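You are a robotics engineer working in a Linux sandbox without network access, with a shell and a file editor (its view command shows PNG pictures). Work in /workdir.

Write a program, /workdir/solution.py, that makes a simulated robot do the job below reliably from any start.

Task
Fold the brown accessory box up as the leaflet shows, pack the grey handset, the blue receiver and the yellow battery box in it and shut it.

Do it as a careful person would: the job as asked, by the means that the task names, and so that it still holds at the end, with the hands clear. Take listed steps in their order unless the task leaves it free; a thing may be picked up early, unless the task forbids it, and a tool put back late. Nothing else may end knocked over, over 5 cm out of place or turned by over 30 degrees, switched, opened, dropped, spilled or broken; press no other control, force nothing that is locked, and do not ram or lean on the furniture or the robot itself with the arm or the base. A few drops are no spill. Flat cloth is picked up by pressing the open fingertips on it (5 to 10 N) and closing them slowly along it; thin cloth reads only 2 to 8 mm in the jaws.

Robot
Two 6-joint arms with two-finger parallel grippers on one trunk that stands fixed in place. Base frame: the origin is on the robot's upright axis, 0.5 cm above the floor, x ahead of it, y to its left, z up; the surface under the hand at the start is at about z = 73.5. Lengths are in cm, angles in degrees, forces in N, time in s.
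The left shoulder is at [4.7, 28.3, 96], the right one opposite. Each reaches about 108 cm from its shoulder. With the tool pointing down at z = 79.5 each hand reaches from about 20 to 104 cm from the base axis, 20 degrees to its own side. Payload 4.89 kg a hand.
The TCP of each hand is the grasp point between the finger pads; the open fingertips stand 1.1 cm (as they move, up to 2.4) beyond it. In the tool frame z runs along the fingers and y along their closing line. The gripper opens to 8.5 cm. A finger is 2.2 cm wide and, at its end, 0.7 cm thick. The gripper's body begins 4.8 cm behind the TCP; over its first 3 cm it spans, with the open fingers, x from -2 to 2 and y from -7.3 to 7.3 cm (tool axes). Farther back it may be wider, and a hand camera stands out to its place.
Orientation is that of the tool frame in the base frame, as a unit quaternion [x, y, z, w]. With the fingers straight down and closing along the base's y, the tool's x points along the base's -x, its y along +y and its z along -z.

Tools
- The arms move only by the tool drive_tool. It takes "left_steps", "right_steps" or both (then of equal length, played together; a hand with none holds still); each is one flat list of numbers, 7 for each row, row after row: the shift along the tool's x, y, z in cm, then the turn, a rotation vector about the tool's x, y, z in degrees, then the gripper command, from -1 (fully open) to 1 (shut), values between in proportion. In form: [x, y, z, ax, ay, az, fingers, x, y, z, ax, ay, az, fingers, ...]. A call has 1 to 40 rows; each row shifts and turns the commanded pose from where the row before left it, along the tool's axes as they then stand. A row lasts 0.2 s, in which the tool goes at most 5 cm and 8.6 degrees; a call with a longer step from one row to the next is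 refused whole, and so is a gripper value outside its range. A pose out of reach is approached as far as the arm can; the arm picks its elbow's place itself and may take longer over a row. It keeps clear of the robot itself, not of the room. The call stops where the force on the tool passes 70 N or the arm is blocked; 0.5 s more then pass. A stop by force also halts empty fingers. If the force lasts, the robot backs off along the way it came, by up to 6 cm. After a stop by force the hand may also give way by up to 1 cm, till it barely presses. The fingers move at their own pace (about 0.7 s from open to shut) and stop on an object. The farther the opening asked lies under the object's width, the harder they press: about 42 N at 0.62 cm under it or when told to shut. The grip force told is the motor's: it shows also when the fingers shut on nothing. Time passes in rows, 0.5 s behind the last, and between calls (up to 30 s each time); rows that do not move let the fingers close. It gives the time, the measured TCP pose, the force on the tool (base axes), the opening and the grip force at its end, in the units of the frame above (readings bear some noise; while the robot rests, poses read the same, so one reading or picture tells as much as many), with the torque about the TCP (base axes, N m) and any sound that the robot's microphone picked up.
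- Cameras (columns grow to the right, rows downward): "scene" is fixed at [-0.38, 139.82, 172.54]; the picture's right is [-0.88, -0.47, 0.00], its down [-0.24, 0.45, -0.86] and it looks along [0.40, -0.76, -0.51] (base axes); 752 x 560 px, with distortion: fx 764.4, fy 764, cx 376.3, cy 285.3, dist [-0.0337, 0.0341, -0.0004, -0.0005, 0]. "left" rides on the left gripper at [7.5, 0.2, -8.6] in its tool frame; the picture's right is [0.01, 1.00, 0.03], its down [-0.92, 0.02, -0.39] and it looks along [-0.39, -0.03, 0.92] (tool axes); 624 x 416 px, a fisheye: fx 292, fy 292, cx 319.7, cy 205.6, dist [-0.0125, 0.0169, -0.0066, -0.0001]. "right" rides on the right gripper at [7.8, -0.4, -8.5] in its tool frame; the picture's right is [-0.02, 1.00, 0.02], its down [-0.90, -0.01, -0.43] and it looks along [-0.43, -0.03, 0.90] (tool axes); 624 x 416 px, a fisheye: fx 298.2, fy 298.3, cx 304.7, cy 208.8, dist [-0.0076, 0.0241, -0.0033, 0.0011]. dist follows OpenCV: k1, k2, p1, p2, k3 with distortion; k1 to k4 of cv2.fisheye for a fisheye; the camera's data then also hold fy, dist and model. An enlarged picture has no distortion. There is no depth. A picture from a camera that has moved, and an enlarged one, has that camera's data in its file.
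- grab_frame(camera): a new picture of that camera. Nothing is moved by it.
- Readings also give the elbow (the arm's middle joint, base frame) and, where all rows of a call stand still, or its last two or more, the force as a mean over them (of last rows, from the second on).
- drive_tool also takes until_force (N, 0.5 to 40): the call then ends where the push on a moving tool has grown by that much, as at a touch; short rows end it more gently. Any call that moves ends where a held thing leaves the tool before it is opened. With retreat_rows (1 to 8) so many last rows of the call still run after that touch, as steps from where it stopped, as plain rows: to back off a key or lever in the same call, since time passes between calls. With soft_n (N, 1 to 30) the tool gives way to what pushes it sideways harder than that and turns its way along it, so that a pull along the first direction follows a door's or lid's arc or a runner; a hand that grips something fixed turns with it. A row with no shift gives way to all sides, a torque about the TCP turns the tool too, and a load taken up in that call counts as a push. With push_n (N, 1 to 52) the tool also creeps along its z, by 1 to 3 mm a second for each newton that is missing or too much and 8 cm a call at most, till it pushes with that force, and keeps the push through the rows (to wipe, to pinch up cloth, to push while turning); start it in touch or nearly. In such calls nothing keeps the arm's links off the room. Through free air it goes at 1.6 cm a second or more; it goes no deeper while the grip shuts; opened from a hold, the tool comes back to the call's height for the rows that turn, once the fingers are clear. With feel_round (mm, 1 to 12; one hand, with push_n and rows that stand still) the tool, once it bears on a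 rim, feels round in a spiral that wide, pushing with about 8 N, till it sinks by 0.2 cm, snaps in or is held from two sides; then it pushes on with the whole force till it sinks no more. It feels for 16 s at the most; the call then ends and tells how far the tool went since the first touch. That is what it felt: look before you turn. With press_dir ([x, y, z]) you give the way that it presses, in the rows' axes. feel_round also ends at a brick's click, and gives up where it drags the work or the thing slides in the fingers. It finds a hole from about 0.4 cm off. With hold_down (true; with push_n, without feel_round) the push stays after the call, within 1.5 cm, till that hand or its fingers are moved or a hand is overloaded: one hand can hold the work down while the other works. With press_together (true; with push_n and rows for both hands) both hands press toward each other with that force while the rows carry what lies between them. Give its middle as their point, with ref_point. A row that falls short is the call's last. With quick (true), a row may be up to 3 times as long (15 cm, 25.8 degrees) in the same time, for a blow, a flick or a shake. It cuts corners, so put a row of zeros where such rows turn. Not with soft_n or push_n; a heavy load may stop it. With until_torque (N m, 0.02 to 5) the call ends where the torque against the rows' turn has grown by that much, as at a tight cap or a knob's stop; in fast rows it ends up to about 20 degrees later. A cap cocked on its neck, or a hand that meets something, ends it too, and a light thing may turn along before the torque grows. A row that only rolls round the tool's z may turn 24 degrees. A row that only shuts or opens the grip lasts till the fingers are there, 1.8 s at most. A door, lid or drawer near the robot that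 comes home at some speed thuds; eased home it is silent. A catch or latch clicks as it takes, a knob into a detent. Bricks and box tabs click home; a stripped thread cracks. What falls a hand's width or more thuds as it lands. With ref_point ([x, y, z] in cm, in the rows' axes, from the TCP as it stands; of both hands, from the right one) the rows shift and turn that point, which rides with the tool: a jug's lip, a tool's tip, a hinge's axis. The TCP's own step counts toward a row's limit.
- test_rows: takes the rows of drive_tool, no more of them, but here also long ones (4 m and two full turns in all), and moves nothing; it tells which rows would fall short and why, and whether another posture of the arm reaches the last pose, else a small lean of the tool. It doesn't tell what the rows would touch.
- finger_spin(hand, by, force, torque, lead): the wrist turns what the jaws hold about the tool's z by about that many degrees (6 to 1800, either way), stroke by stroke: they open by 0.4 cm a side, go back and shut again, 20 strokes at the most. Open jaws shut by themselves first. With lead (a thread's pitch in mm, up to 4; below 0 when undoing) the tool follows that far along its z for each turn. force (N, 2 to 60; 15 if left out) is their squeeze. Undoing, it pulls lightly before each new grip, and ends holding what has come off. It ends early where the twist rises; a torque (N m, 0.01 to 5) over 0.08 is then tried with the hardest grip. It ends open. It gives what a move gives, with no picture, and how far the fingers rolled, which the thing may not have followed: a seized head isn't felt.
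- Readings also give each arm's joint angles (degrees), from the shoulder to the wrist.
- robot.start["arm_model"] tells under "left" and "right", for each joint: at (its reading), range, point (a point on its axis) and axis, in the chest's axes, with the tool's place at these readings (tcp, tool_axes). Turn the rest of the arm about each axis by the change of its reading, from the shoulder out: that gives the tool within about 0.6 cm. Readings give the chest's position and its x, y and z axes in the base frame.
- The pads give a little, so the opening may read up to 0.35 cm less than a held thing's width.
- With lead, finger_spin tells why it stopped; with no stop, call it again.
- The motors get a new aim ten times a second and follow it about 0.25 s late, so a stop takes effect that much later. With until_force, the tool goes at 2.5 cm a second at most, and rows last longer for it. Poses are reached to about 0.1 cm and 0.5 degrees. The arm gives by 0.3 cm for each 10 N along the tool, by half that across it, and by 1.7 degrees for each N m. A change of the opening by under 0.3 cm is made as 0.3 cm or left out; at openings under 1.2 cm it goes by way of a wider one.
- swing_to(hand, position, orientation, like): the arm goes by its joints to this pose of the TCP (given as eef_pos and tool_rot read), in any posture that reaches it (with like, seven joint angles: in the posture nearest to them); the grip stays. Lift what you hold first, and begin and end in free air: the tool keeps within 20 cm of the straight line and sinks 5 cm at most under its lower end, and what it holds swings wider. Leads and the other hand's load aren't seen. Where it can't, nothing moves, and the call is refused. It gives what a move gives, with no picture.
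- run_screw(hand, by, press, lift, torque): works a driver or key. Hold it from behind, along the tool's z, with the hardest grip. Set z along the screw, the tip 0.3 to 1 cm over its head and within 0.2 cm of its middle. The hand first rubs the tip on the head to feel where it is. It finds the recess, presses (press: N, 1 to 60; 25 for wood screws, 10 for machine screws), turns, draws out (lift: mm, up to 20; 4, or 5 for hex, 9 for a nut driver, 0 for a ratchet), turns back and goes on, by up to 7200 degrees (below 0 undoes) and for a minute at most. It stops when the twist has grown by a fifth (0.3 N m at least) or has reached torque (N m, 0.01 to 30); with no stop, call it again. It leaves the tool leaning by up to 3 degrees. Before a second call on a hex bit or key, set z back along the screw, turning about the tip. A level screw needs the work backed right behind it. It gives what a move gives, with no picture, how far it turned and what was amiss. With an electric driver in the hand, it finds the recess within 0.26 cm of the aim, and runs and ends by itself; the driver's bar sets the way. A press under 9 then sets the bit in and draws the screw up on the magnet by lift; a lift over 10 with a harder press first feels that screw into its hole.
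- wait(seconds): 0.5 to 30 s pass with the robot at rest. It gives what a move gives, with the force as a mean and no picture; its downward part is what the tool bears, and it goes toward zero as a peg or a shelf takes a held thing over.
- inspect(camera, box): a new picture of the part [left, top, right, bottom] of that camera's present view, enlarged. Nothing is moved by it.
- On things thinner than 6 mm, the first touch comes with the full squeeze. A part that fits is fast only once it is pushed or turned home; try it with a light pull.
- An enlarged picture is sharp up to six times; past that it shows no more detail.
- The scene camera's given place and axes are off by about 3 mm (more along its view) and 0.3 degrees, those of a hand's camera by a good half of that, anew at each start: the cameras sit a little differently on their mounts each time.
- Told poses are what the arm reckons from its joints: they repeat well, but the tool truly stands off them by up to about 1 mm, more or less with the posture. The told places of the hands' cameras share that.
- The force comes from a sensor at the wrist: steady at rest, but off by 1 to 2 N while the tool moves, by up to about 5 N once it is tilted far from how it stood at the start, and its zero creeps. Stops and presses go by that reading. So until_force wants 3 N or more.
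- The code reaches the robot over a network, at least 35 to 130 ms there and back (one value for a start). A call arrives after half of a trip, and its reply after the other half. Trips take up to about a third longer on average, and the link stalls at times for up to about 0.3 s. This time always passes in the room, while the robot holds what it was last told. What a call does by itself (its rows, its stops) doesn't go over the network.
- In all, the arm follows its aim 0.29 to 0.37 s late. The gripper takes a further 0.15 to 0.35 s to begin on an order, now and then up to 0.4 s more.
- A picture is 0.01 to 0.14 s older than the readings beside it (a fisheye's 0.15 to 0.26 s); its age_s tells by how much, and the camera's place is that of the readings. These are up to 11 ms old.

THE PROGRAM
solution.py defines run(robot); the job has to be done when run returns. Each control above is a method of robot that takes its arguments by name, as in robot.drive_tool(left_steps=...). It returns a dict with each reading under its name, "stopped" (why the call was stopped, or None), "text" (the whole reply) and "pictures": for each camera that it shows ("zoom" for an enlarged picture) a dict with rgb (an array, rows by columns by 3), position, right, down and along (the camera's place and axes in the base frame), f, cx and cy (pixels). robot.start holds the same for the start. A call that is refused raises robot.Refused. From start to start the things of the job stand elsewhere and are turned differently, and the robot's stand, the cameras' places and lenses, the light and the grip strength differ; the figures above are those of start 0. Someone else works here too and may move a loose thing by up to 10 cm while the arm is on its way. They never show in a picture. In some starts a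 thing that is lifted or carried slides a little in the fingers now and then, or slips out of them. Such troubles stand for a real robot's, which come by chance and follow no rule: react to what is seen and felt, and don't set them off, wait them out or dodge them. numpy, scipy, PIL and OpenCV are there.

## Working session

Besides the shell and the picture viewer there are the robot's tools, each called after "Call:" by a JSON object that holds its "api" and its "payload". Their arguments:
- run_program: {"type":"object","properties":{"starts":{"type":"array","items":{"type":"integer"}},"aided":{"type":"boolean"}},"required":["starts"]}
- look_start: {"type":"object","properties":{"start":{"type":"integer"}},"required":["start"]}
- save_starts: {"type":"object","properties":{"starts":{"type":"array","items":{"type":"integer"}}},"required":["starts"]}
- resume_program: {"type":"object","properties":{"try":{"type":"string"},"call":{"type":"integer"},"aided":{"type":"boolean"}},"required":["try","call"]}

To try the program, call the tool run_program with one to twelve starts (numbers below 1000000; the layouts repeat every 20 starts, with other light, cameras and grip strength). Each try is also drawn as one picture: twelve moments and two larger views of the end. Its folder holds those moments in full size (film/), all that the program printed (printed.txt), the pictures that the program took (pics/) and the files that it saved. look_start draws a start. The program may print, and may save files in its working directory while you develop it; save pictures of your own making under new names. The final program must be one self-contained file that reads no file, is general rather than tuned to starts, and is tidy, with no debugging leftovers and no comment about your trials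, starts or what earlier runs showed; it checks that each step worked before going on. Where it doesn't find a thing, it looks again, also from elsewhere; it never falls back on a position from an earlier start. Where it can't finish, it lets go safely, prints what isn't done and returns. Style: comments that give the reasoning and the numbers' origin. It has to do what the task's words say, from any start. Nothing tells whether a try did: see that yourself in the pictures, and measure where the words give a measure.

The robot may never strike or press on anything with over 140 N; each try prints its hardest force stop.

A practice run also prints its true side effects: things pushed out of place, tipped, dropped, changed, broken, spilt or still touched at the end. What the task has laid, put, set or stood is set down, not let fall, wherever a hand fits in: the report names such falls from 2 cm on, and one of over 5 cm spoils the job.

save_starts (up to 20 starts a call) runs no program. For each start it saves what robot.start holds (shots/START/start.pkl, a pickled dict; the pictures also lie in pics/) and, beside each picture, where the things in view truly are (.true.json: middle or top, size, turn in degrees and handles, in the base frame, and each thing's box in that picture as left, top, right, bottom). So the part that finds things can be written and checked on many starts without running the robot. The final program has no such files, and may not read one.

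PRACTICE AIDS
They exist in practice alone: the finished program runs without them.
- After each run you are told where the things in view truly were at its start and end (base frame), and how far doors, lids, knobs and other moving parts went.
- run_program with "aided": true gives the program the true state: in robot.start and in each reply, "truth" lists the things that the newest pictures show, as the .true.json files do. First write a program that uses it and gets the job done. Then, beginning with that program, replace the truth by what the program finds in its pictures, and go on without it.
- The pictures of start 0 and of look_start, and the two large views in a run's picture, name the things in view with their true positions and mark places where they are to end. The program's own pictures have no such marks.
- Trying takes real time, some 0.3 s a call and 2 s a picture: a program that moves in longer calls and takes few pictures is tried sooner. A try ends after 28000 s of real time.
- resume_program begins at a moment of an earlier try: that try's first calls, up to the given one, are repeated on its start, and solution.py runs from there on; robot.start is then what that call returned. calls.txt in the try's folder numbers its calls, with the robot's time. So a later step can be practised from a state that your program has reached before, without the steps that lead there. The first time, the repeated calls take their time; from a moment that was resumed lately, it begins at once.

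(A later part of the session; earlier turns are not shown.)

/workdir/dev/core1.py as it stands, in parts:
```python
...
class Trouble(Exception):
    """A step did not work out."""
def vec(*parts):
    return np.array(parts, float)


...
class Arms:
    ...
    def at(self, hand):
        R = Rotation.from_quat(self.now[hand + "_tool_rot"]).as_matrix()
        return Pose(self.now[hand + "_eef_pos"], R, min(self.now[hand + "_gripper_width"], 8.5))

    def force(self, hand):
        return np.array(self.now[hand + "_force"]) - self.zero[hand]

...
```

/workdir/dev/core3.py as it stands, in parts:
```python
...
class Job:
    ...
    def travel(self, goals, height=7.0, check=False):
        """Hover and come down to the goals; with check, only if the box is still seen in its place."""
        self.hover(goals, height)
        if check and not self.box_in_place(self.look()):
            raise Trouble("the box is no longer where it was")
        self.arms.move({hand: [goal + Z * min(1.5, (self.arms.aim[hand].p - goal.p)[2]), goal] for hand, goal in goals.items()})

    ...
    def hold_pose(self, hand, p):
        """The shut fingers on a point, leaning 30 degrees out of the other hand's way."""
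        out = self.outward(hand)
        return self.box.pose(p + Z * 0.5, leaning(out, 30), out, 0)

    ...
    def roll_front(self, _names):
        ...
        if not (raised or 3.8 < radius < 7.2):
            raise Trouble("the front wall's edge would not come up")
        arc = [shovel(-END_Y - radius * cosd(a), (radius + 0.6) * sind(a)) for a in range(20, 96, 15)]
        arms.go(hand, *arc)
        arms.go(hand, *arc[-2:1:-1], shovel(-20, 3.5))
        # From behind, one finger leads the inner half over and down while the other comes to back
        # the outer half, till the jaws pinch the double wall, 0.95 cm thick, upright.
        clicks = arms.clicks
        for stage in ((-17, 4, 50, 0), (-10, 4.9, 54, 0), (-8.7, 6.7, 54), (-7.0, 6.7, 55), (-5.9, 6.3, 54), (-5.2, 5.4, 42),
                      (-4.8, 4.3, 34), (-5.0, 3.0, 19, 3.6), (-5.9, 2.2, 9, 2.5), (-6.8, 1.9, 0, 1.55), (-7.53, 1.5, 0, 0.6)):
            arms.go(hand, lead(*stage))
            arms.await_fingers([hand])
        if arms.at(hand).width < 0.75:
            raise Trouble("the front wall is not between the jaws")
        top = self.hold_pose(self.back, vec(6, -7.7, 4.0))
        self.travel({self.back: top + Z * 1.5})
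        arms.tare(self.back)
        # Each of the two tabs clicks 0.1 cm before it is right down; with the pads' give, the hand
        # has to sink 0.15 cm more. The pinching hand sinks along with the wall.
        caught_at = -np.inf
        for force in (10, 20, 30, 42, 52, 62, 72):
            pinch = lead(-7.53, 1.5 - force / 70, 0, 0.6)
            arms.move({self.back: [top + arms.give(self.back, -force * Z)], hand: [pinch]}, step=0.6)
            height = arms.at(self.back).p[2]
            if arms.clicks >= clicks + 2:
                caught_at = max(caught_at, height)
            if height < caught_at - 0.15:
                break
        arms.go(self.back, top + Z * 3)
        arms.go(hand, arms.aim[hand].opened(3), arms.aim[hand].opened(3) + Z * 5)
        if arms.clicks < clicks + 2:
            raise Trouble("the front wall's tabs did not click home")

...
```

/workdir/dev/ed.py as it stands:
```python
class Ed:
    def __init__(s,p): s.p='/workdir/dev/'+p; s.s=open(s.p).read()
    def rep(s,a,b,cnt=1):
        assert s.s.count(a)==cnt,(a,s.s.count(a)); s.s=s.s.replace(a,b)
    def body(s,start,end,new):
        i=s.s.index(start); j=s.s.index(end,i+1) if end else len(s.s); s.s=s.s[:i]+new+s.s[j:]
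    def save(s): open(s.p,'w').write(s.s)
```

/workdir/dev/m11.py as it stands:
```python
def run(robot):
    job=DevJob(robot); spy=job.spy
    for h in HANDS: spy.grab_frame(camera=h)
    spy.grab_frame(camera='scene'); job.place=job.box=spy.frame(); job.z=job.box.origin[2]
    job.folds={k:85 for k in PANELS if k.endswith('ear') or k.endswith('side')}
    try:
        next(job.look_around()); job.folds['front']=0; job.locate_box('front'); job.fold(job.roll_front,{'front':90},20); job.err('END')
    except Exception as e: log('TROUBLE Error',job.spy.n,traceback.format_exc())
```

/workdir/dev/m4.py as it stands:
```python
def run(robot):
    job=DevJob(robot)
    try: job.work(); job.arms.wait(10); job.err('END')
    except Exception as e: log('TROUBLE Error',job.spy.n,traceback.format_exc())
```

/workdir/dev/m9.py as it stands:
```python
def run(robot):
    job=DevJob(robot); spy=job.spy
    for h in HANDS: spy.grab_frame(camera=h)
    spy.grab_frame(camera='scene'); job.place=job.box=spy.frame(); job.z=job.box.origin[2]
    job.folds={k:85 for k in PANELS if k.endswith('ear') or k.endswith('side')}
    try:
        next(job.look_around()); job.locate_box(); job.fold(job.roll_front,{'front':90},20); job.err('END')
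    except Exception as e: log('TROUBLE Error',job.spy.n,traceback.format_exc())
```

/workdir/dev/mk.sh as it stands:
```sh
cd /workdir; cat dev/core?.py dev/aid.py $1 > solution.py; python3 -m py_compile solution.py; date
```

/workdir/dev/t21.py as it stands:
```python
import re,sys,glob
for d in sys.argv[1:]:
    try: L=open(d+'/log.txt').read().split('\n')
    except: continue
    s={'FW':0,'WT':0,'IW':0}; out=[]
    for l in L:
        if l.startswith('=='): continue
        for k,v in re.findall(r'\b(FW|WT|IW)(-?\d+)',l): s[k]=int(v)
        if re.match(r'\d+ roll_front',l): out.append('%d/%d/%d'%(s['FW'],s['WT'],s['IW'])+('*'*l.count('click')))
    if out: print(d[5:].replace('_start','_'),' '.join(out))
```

```bash
cd /workdir && cut -c1-190 $(ls -d runs/* | tail -1)/log.txt | sed -n 8,70p
```

```text
  box match 0.73 1 0.81 [0] [25]
== 15 273s located at [63.  -4.5] -2.0 err [0.23 0.08 0.  ] 0.7 LS84 RS90 LF86 RF82 LB87 FW5 WT5 IW93
16 hover 278s lF[-0.2 -0.1 0.4] w0.0 rF[1.1 0.9 0.2] w8.5 RB86
17 wait 279s lF[-0.2 -0.4 0.4] w0.0 rF[1.8 0.9 0.3] w8.5 
  confirm [-0.07 -0.35  0.  ] -0.18 0.52
20 travel 280s lF[-0.4 -0.3 0.9] w0.0 rF[1.6 1.5 0.3] w8.5 
21 press 282s lF[-1.9 -7.0 38.7] w0.0 
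22 roll_front 283s rF[1.7 0.8 0.7] w8.5 
23 roll_front 284s rF[1.9 0.4 0.3] w8.5 
24 roll_front 286s rF[2.0 0.6 0.0] w8.5 
25 roll_front 287s rF[2.0 0.7 0.0] w8.5 
26 roll_front 288s rF[2.3 0.6 0.4] w8.5 
27 roll_front 288s rF[1.6 0.6 0.3] w8.5 
28 roll_front 289s rF[1.3 -5.3 0.6] w8.5 FW6
29 roll_front 291s rF[2.7 -5.6 0.8] w8.57 RS87 LF91 RF91 FW91 WT7
30 roll_front 293s rF[1.9 1.2 0.0] w8.5 LF86 RF86 FW44 WT6
31 roll_front 294s rF[1.9 0.8 0.2] w0.0 
32 roll_front 296s rF[2.5 -0.5 1.0] w0.0 FW50 IW98
33 roll_front 297s rF[2.7 -1.9 2.9] w4.48 LS86 LF79 FW25 WT7 IW119
34 roll_front 298s rF[2.3 -1.6 3.6] w4.48 LF88 RF88 FW27 WT9 IW140
35 roll_front 299s rF[1.4 -0.5 3.2] w4.44 WT10 IW151
36 roll_front 300s rF[0.7 0.1 2.1] w4.44 LF86 RF86 FW23
37 roll_front 301s rF[0.3 -0.1 3.7] w4.44 FW21 WT13 IW155
38 roll_front 302s rF[1.2 0.6 1.7] w3.67 LF88 RF87 FW26 WT12
39 roll_front 303s rF[1.1 0.7 1.5] w2.48 LF90 RF88 FW29 WT11
40 roll_front 304s rF[0.7 1.2 1.9] w1.57 LF88 FW28
41 roll_front 305s rF[-0.6 0.4 3.4] w0.53 LF89 RF87 FW29 WT15
  AGAIN the front wall is not between the jaws
42 let_go 307s lF[0.1 -0.2 0.6] w0.8 rF[-0.6 0.1 1.9] w1.33 LF87 RF86 FW22 WT12 box[63.0, -4.6, 74.7] y-1 t0
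43 let_go 310s lF[-0.2 -0.2 0.3] w0.8 rF[0.2 -0.1 -0.5] w1.33 RS86 LF86 FW35 WT6 IW93
44 hover 314s lF[0.8 0.0 0.2] w8.5 rF[0.3 -0.1 -0.5] w8.47 
45 wait 315s lF[0.9 0.0 0.3] w8.5 rF[0.2 0.2 -0.3] w8.47 
  box match 0.79 1 0.85 [25] [30]
== 47 315s located at [63.  -4.6] -1.0 err [0.29 0.09 0.  ] -0.0 LS86 RS86 LF86 RF86 LB87 RB86 FW35 WT6 IW93
  AGAIN ['front']
48 hover 319s lF[0.0 -0.2 0.8] w0.0 rF[2.5 1.2 0.4] w8.47 
49 wait 320s lF[-0.4 0.0 0.6] w0.0 rF[2.4 1.1 0.2] w8.47 
  confirm [-0.04  0.19  0.  ] -0.19 0.69
52 travel 322s lF[-0.4 -0.5 1.0] w0.0 rF[2.2 1.0 0.7] w8.47 
53 press 323s lF[-1.2 -7.6 39.3] w0.0 
54 roll_front 324s rF[2.7 1.0 0.1] w8.47 
55 roll_front 326s rF[2.1 1.2 -0.1] w8.47 
56 roll_front 327s rF[2.0 0.6 -0.1] w8.47 
57 roll_front 328s rF[2.1 0.7 -0.1] w8.47 
58 roll_front 329s rF[2.2 1.0 0.1] w8.47 
59 roll_front 330s rF[2.5 0.5 0.1] w8.47 
60 roll_front 331s rF[1.8 0.9 -0.1] w8.47 
61 roll_front 332s rF[1.8 0.8 0.1] w8.47 
62 roll_front 332s rF[2.1 0.7 0.1] w8.47 
63 roll_front 334s rF[1.6 -9.6 -2.7] w8.57 LS85 LF97 RF97 FW91
64 roll_front 336s rF[1.9 1.4 -0.5] w8.47 LF86 RF86 FW46
65 roll_front 338s rF[2.1 1.0 0.0] w0.0 
66 roll_front 339s rF[1.0 -0.1 1.0] w0.0 FW51 IW97
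67 roll_front 340s rF[2.3 -1.7 3.3] w4.48 LS87 LF80 FW25 WT7 IW119
68 roll_front 341s rF[2.6 -1.1 3.6] w4.48 LF88 RF88 FW27 WT10 IW141
69 roll_front 342s rF[2.9 0.4 3.0] w4.44 IW151
70 roll_front 343s rF[2.5 0.2 2.9] w4.44 LF87 RF87 FW23
71 roll_front 344s rF[0.9 -1.0 4.1] w4.48 LF86 RF86 FW21 WT13 IW155
72 roll_front 345s rF[0.8 0.9 2.1] w3.6 LF89 RF87 FW27 WT12
73 roll_front 347s rF[0.7 1.5 1.7] w2.52 LF90 RF88 FW31 WT11 box[63.0, -4.5, 74.7] y-1 t0
74 roll_front 348s rF[0.0 1.5 1.4] w1.5 LF89 FW29
75 roll_front 350s rF[0.7 1.7 3.7] w0.59 RF87 FW30 WT16
  AGAIN the front wall is not between the jaws
```

```bash
cd /workdir && python3 dev/t21.py runs/056_start67 | fold -w 200; grep -n -B14 -A3 "passed its limit" runs/056_start67/log.txt | head -40 | cut -c1-170; python3 - <<'E'
import sys; sys.path.insert(0,'dev')
from ed import Ed
e=Ed('core3.py')
e.rep('((-17, 4, 50, 0), (-10, 4.9, 54, 0), (-8.7, 6.7, 54), (-7.0','((-15.5, 5.4, 54), (-8.5, 5.9, 54), (-7.0')
e.save()
E
sed -i -e "s/job.fold(job.roll_front,{'front':90},20)/job.roll_front(0)/" dev/m9.py dev/m11.py
sh dev/mk.sh dev/m11.py
```

```text
056_67 5/5/93 5/5/93 5/5/93 5/5/93 5/5/93 5/5/93 6/5/93 91/7/93 44/6/93 44/6/93 50/6/98 25/7/119 27/9/140 27/10/151 23/10/151 21/13/155 26/12/155 29/11/155 28/11/155 29/15/155 35/6/93 35/6/93 35/6/93 
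35/6/93 35/6/93 35/6/93 35/6/93 35/6/93 35/6/93 91/6/93 46/6/93 46/6/93 51/6/97 25/7/119 27/10/141 27/10/151 23/10/151 21/13/155 27/12/155 31/11/155 29/11/155 30/16/155 37/6/93 37/6/93 37/6/93 37/6/93
 37/6/93 37/6/93 37/6/93 37/6/93 37/6/93 91/6/93 48/6/93 48/6/93 53/6/97 33/8/116 53/7/113 60/7/105 64/7/105 67/7/105 67/8/111 61/8/114 59/8/115 58/8/115 57/8/116 57/8/116 58/8/116 58/7/116 59/7/116 5
9/7/116 60/7/116 48/6/93 48/6/93 48/6/93 48/6/93 48/6/93 48/6/93 48/6/93 48/6/93 48/6/93 91/6/93 49/6/93 49/6/93 50/6/95 22/7/119 24/9/141 27/10/151 23/10/150 22/13/155 28/11/155 31/10/154 31/10/154 2
9/15/155 38/6/93 38/6/93 38/6/93 38/6/93 38/6/93 38/6/93 38/6/93 38/6/93 38/6/93 91/6/93 49/6/93 49/6/93 49/6/95 22/7/119 24/9/140 27/10/151 23/10/151 22/13/155 28/11/155 30/10/155 31/11/155 29/16/155
 38/6/93 38/6/93 38/6/93 38/6/93 38/6/93 38/6/93 38/6/93 38/6/93 38/6/93 91/6/93 49/6/93 49/6/93 51/6/97 27/8/119 29/9/139 30/10/150 25/10/151 22/13/155 28/11/155 32/11/155 31/10/154 31/15/155 39/6/93
 39/6/93 39/6/93 39/6/93 39/6/93 39/6/93 39/6/93 39/6/93 39/6/93 91/6/93 49/6/93 49/6/93 55/6/96 38/8/115 65/6/94 76/6/93 81/6/93 84/7/105 91/11/121 91/14/131 91/18/132 91/19/133 90/20/133 58/10/113 5
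8/10/113 58/10/114 58/10/114 59/10/114 59/10/114 59/10/114 59/10/113 52/9/93 52/9/93 52/9/93 52/9/93 52/9/93 52/9/93 52/9/93 52/9/93 52/9/93 52/9/93 91/9/93 52/9/93 52/9/93 52/9/93 26/11/116 28/13/139
 29/13/147 26/13/148 23/14/155 27/14/153 33/14/154 32/13/152 32/16/154
120-125 roll_front 412s rF[-0.8 7.8 15.2] w3.11 LF87 RF87 FW58
121-126 wait 413s lF[-1.0 -3.6 39.2] w0.0 rF[0.2 7.3 13.2] w3.11 LF88 RF88 RB85
122-127 wait 414s lF[-1.2 -3.5 39.3] w0.0 rF[-0.7 6.6 15.2] w3.11 
123-128 wait 415s lF[-1.0 -3.7 38.9] w0.0 rF[-1.1 5.8 15.3] w3.11 
124-129 wait 416s lF[-0.6 -4.0 38.4] w0.0 rF[-1.4 5.2 15.8] w3.11 
125-130 hover 418s lF[-0.3 -0.8 0.4] w0.0 FW57 IW116
126-131 travel 419s lF[-0.2 -0.4 0.5] w0.0 
127-132 roll_front 421s lF[-3.5 0.5 17.1] w0.0 rF[-3.2 3.1 19.7] w3.15 BW0
128-133 roll_front 422s lF[-3.6 -0.4 26.2] w0.0 rF[-4.3 3.0 22.4] w3.15 
129-134 roll_front 422s lF[-2.2 -0.3 34.5] w0.0 rF[-3.7 2.6 23.0] w3.18 LF90 RF90 FW58
130-135 roll_front 424s lF[-0.3 -1.3 45.0] w0.0 rF[-2.8 3.0 21.4] w3.29 LS91 RS91 LF93 RF93 WT7
131-136 roll_front 424s lF[-3.0 -0.2 55.2] w0.0 rF[0.6 5.0 20.4] w3.36 LF96 RF96 FW59
132-137 roll_front 425s lF[-1.2 -0.2 63.4] w0.0 rF[-1.0 7.3 20.6] w3.39 LF99 RF99
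133-138 roll_front 426s lF[-2.1 2.3 6.3] w0.0 rF[-1.1 0.5 2.5] w3.57 FW60 box[63.1, -4.7, 74.7] y-1 t0 stops so far: 1, the hardest at 72 N
134:stopped in row 1 (left hand): the force on the tool passed its limit at 72 N (the readings are from after the stop); the commanded pose is now the measured one
135:  AGAIN a move was cut short: stopped in row 1 (left hand): the force on the tool passed its limit at 72 N (the readings are from after the stop); the commanded pose 
136-139 let_go 428s lF[1.0 0.6 3.4] w0.8 rF[-0.8 -0.4 3.9] w4.79 LF94 RF94 FW59 box[63.0, -4.8, 74.7] y0 t0 stops so far: 1, the hardest at 72 N
137-140 wait 429s lF[0.9 0.5 3.4] w0.8 rF[-1.1 -0.6 4.1] w4.79 RF93 stops so far: 1, the hardest at 72 N
138-141 wait 430s lF[0.8 0.2 3.5] w0.8 rF[-1.0 -0.3 3.9] w4.79 LF93 stops so far: 1, the hardest at 72 N
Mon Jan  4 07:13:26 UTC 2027
```

Call:
{"api": "resume_program", "payload": {"try": "053_start67", "call": 167, "aided": true}}

```text
start 67: the program ran to its end; ended at 330 s after 61 calls; force stops 0; side effects: none; picture: runs/057_start67/film.png
truly, at the start (base frame, cm): brown accessory box middle [62.6, -20.8, 74.7], turned 14.0 degrees; grey handset middle [57.7, -43.0, 75.5], turned -86.0 degrees; brown accessory box inside top [62.5, -20.7, 74.9], turned 14.0 degrees; blue receiver middle [87.2, -25.8, 75.8], turned -148.0 degrees; yellow battery box middle [64.5, 13.3, 75.4], turned 109.0 degrees; brown accessory box lid flap middle [55.3, 7.4, 74.7], turned to 0.0 degrees (shut 90.0, open 0.0); brown accessory box lid middle [57.6, -1.5, 74.7], turned to 0.0 degrees (shut 90.0, open 0.0); brown accessory box right lid wing middle [67.0, 1.2, 74.7], turned to 0.0 degrees (shut 90.0, open 0.0); brown accessory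 box left lid wing middle [48.1, -3.7, 74.7], turned to 0.0 degrees (shut 90.0, open 0.0); brown accessory box left front ear middle [54.8, -33.6, 74.7], turned to -0.0 degrees (shut 90.0, open 0.0); brown accessory box back wall middle [60.0, -10.9, 74.7], turned to -0.0 degrees (shut 90.0, open 0.0); brown accessory box left side middle [52.2, -23.5, 74.7], turned to 0.0 degrees (shut 90.0, open 0.0); brown accessory box right back ear middle [70.4, -8.3, 74.7], turned to 0.0 degrees (shut 90.0, open 0.0); brown accessory box left back ear middle [49.7, -13.7, 74.7], turned to 0.0 degrees (shut 90.0, open 0.0); brown accessory box wall top middle [65.7, -33.0, 74.7], turned to 0.0 degrees (shut 90.0, open 0.0); brown accessory box inner wall middle [66.3, -35.3, 74.7], turned to 0.0 degrees (shut 90.0, open 0.0)
truly, at the end (base frame, cm): brown accessory box middle [63.0, -4.5, 74.7], turned -1.0 degrees; grey handset middle [57.7, -43.0, 75.5], turned -86.0 degrees; brown accessory box inside top [63.0, -4.3, 74.9], turned -1.0 degrees; blue receiver middle [87.2, -25.8, 75.8], turned -148.0 degrees; yellow battery box middle [64.5, 36.5, 75.4], turned -180.0 degrees; brown accessory box wall top middle [62.8, -12.4, 78.8], turned to 92.7 degrees (shut 90.0, open 0.0); brown accessory box left front ear middle [56.8, -12.2, 76.7], turned to 89.5 degrees (shut 90.0, open 0.0); brown accessory box front wall middle [62.8, -12.7, 76.8], turned to 89.3 degrees (shut 90.0, open 0.0); brown accessory box inner wall middle [62.8, -12.0, 76.8], turned to 86.3 degrees (shut 90.0, open 0.0); brown accessory box right front ear middle [68.9, -12.5, 76.7], turned to 89.5 degrees (shut 90.0, open 0.0); brown accessory box right side middle [71.6, -4.7, 76.8], turned to 91.1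 degrees (shut 90.0, open 0.0); brown accessory box left side middle [54.4, -4.3, 76.8], turned to 91.1 degrees (shut 90.0, open 0.0); brown accessory box right back ear middle [69.5, 3.3, 76.7], turned to 85.5 degrees (shut 90.0, open 0.0); brown accessory box left back ear middle [56.9, 3.6, 76.7], turned to 86.9 degrees (shut 90.0, open 0.0); brown accessory box back wall middle [63.3, 5.7, 74.7], turned to -0.0 degrees (shut 90.0, open 0.0); box leaflet middle [92.6, 2.6, 87.8], turned -93.0 degrees
truly, parts that move: brown accessory box lid flap turns from 90 (shut) to 0 (open) degrees: 0 at the start, 0 to 0 on the way, 0 at the end; brown accessory box lid turns from 90 (shut) to 0 (open) degrees: 0 at the start, 0 to 0 on the way, -0 at the end; brown accessory box right lid wing turns from 90 (shut) to 0 (open) degrees: 0 at the start, 0 to 0 on the way, 0 at the end; brown accessory box left lid wing turns from 90 (shut) to 0 (open) degrees: 0 at the start, 0 to 0 on the way, 0 at the end; brown accessory box left front ear turns from 90 (shut) to 0 (open) degrees: -0 at the start, -0 to 90.9 on the way, 89.5 at the end; brown accessory box back wall turns from 90 (shut) to 0 (open) degrees: -0 at the start, -0.2 to -0 on the way, -0 at the end; brown accessory box left side turns from 90 (shut) to 0 (open) degrees: 0 at the start, 0 to 91.1 on the way, 91.1 at the end; brown accessory box right back ear turns from 90 (shut) to 0 (open) degrees: 0 at the start, 0 to 85.5 on the way, 85.5 at the end
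```

```bash
cd /workdir && cut -c1-190 $(ls -d runs/* | tail -1)/log.txt | sed -n 20,52p
```

```text
27 roll_front 289s rF[2.2 0.6 -0.1] w8.5 
28 roll_front 290s rF[-0.5 -3.8 0.6] w8.5 
29 roll_front 292s rF[0.8 -5.2 1.4] w8.57 RS87 LF91 RF90 FW91 WT7
30 roll_front 294s rF[1.7 1.1 0.0] w8.5 LF86 RF86 FW44 WT6
31 roll_front 296s rF[2.2 1.1 -0.1] w4.44 
32 roll_front 297s rF[2.1 0.5 0.9] w4.44 FW47 IW94
33 roll_front 297s rF[1.3 -0.4 -1.3] w4.44 RS86 FW65 IW93
34 roll_front 298s rF[2.4 -2.7 2.4] w4.48 LF88 RF89 FW82
35 roll_front 299s rF[3.7 -3.3 0.4] w4.48 RF88 FW81
36 roll_front 300s rF[1.5 -3.2 2.1] w4.48 WT7 IW102
37 roll_front 301s rF[1.8 -1.1 -0.1] w3.81 LS88 RS88 LF89 RF89 WT5 IW120
38 roll_front 302s rF[3.7 11.3 0.3] w3.39 LS89 RS89 FW84 WT2 IW130
39 wait 304s lF[-1.2 -4.4 39.3] w0.0 rF[4.1 12.7 -0.1] w3.39 LS90 RS90
40 wait 305s lF[-1.3 -4.5 39.5] w0.0 rF[4.1 12.6 0.5] w3.39 
41 wait 306s lF[-1.5 -4.8 39.3] w0.0 rF[4.1 12.4 0.1] w3.39 
42 wait 307s lF[-1.6 -4.9 39.2] w0.0 rF[3.6 11.8 0.0] w3.39 
43 roll_front 309s rF[5.3 18.0 -3.1] w2.97 LF90 RF90 FW89 WT1 IW139 box[63.0, -4.5, 74.7] y-1 t0
44 wait 310s lF[-2.5 -7.3 39.7] w0.0 rF[7.4 16.9 -9.2] w2.69 FW90 WT2 IW143 box[63.0, -4.6, 74.7] y-1 t0
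45 wait 311s lF[-2.9 -6.9 40.1] w0.0 rF[4.5 2.7 -4.3] w1.93 FW91 WT22 IW136 box[62.9, -4.6, 74.7] y-1 t0
46 wait 312s lF[-2.7 -6.4 39.8] w0.0 rF[2.0 2.8 -1.5] w1.89 
47 roll_front 313s rF[-2.0 3.0 4.3] w1.4 LS91 RS91 WT37 IW131
48 wait 314s lF[-2.3 -6.3 38.7] w0.0 rF[-1.8 0.9 4.2] w1.23 WT44 IW128
49 wait 316s lF[-1.7 -6.7 38.9] w0.0 rF[-1.3 0.0 4.0] w1.12 WT48 IW126
50 wait 317s lF[-2.2 -6.3 39.3] w0.0 rF[-1.5 -0.3 3.0] w1.08 WT51 IW125 box[63.0, -4.6, 74.7] y-1 t0
51 wait 318s lF[-2.3 -6.1 39.1] w0.0 rF[-1.7 -1.1 2.8] w1.05 WT52 IW124
52 hover 320s lF[-0.6 0.1 0.9] w0.0 WT55 IW122 box[63.0, -4.5, 74.7] y-1 t0
53 travel 321s lF[-0.1 -0.4 0.6] w0.0 WT56
54 roll_front 322s lF[-2.1 0.4 14.4] w0.0 rF[0.2 -0.9 3.6] w0.91 WT58 IW121
55 roll_front 323s lF[-1.5 1.2 22.2] w0.0 rF[0.2 -0.9 5.8] w0.91 WT60 IW120
56 roll_front 324s lF[0.7 1.2 28.0] w0.0 rF[-0.2 -0.9 7.3] w0.91 FW90 WT75 IW106
57 roll_front 325s lF[1.5 1.8 35.9] w0.0 rF[0.3 -0.9 6.9] w0.94 WT86 IW95 heard: click, click
58 roll_front 326s lF[0.6 2.6 41.9] w0.0 rF[0.3 -1.3 8.3] w0.94 WT95 IW86
59 roll_front 327s lF[0.5 3.3 50.2] w0.0 rF[0.3 -1.7 9.8] w0.94 
```

```bash
cd /workdir && python3 - <<'E'
import sys; sys.path.insert(0,'dev')
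from ed import Ed
e=Ed('core3.py')
e.rep('''        if arms.at(hand).width < 0.75:
            raise Trouble("the front wall is not between the jaws")
        top = self.hold_pose(self.back, vec(6, -7.7, 4.0))
        self.travel({self.back: top + Z * 1.5})
''','''        top = self.hold_pose(self.back, vec(6, -7.7, 4.0))
        self.travel({self.back: top + Z * 1.5})
        if not 0.75 < arms.at(hand).width < 1.7:
            raise Trouble("the front wall is not folded flat between the jaws")
''')
e.rep('''            if height < caught_at - 0.15:
''','''            if height < caught_at - 0.15 or norm(arms.force(self.back)) > 57:
''')
e.rep('''The pinching hand sinks along with the wall.
''','''The pinching hand sinks along with the wall. Past 57 N, another
        # step would trip the arm's 70 N stop.
''')
e.save()
E
sh dev/mk.sh dev/m4.py
```

```text
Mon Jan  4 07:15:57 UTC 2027
```

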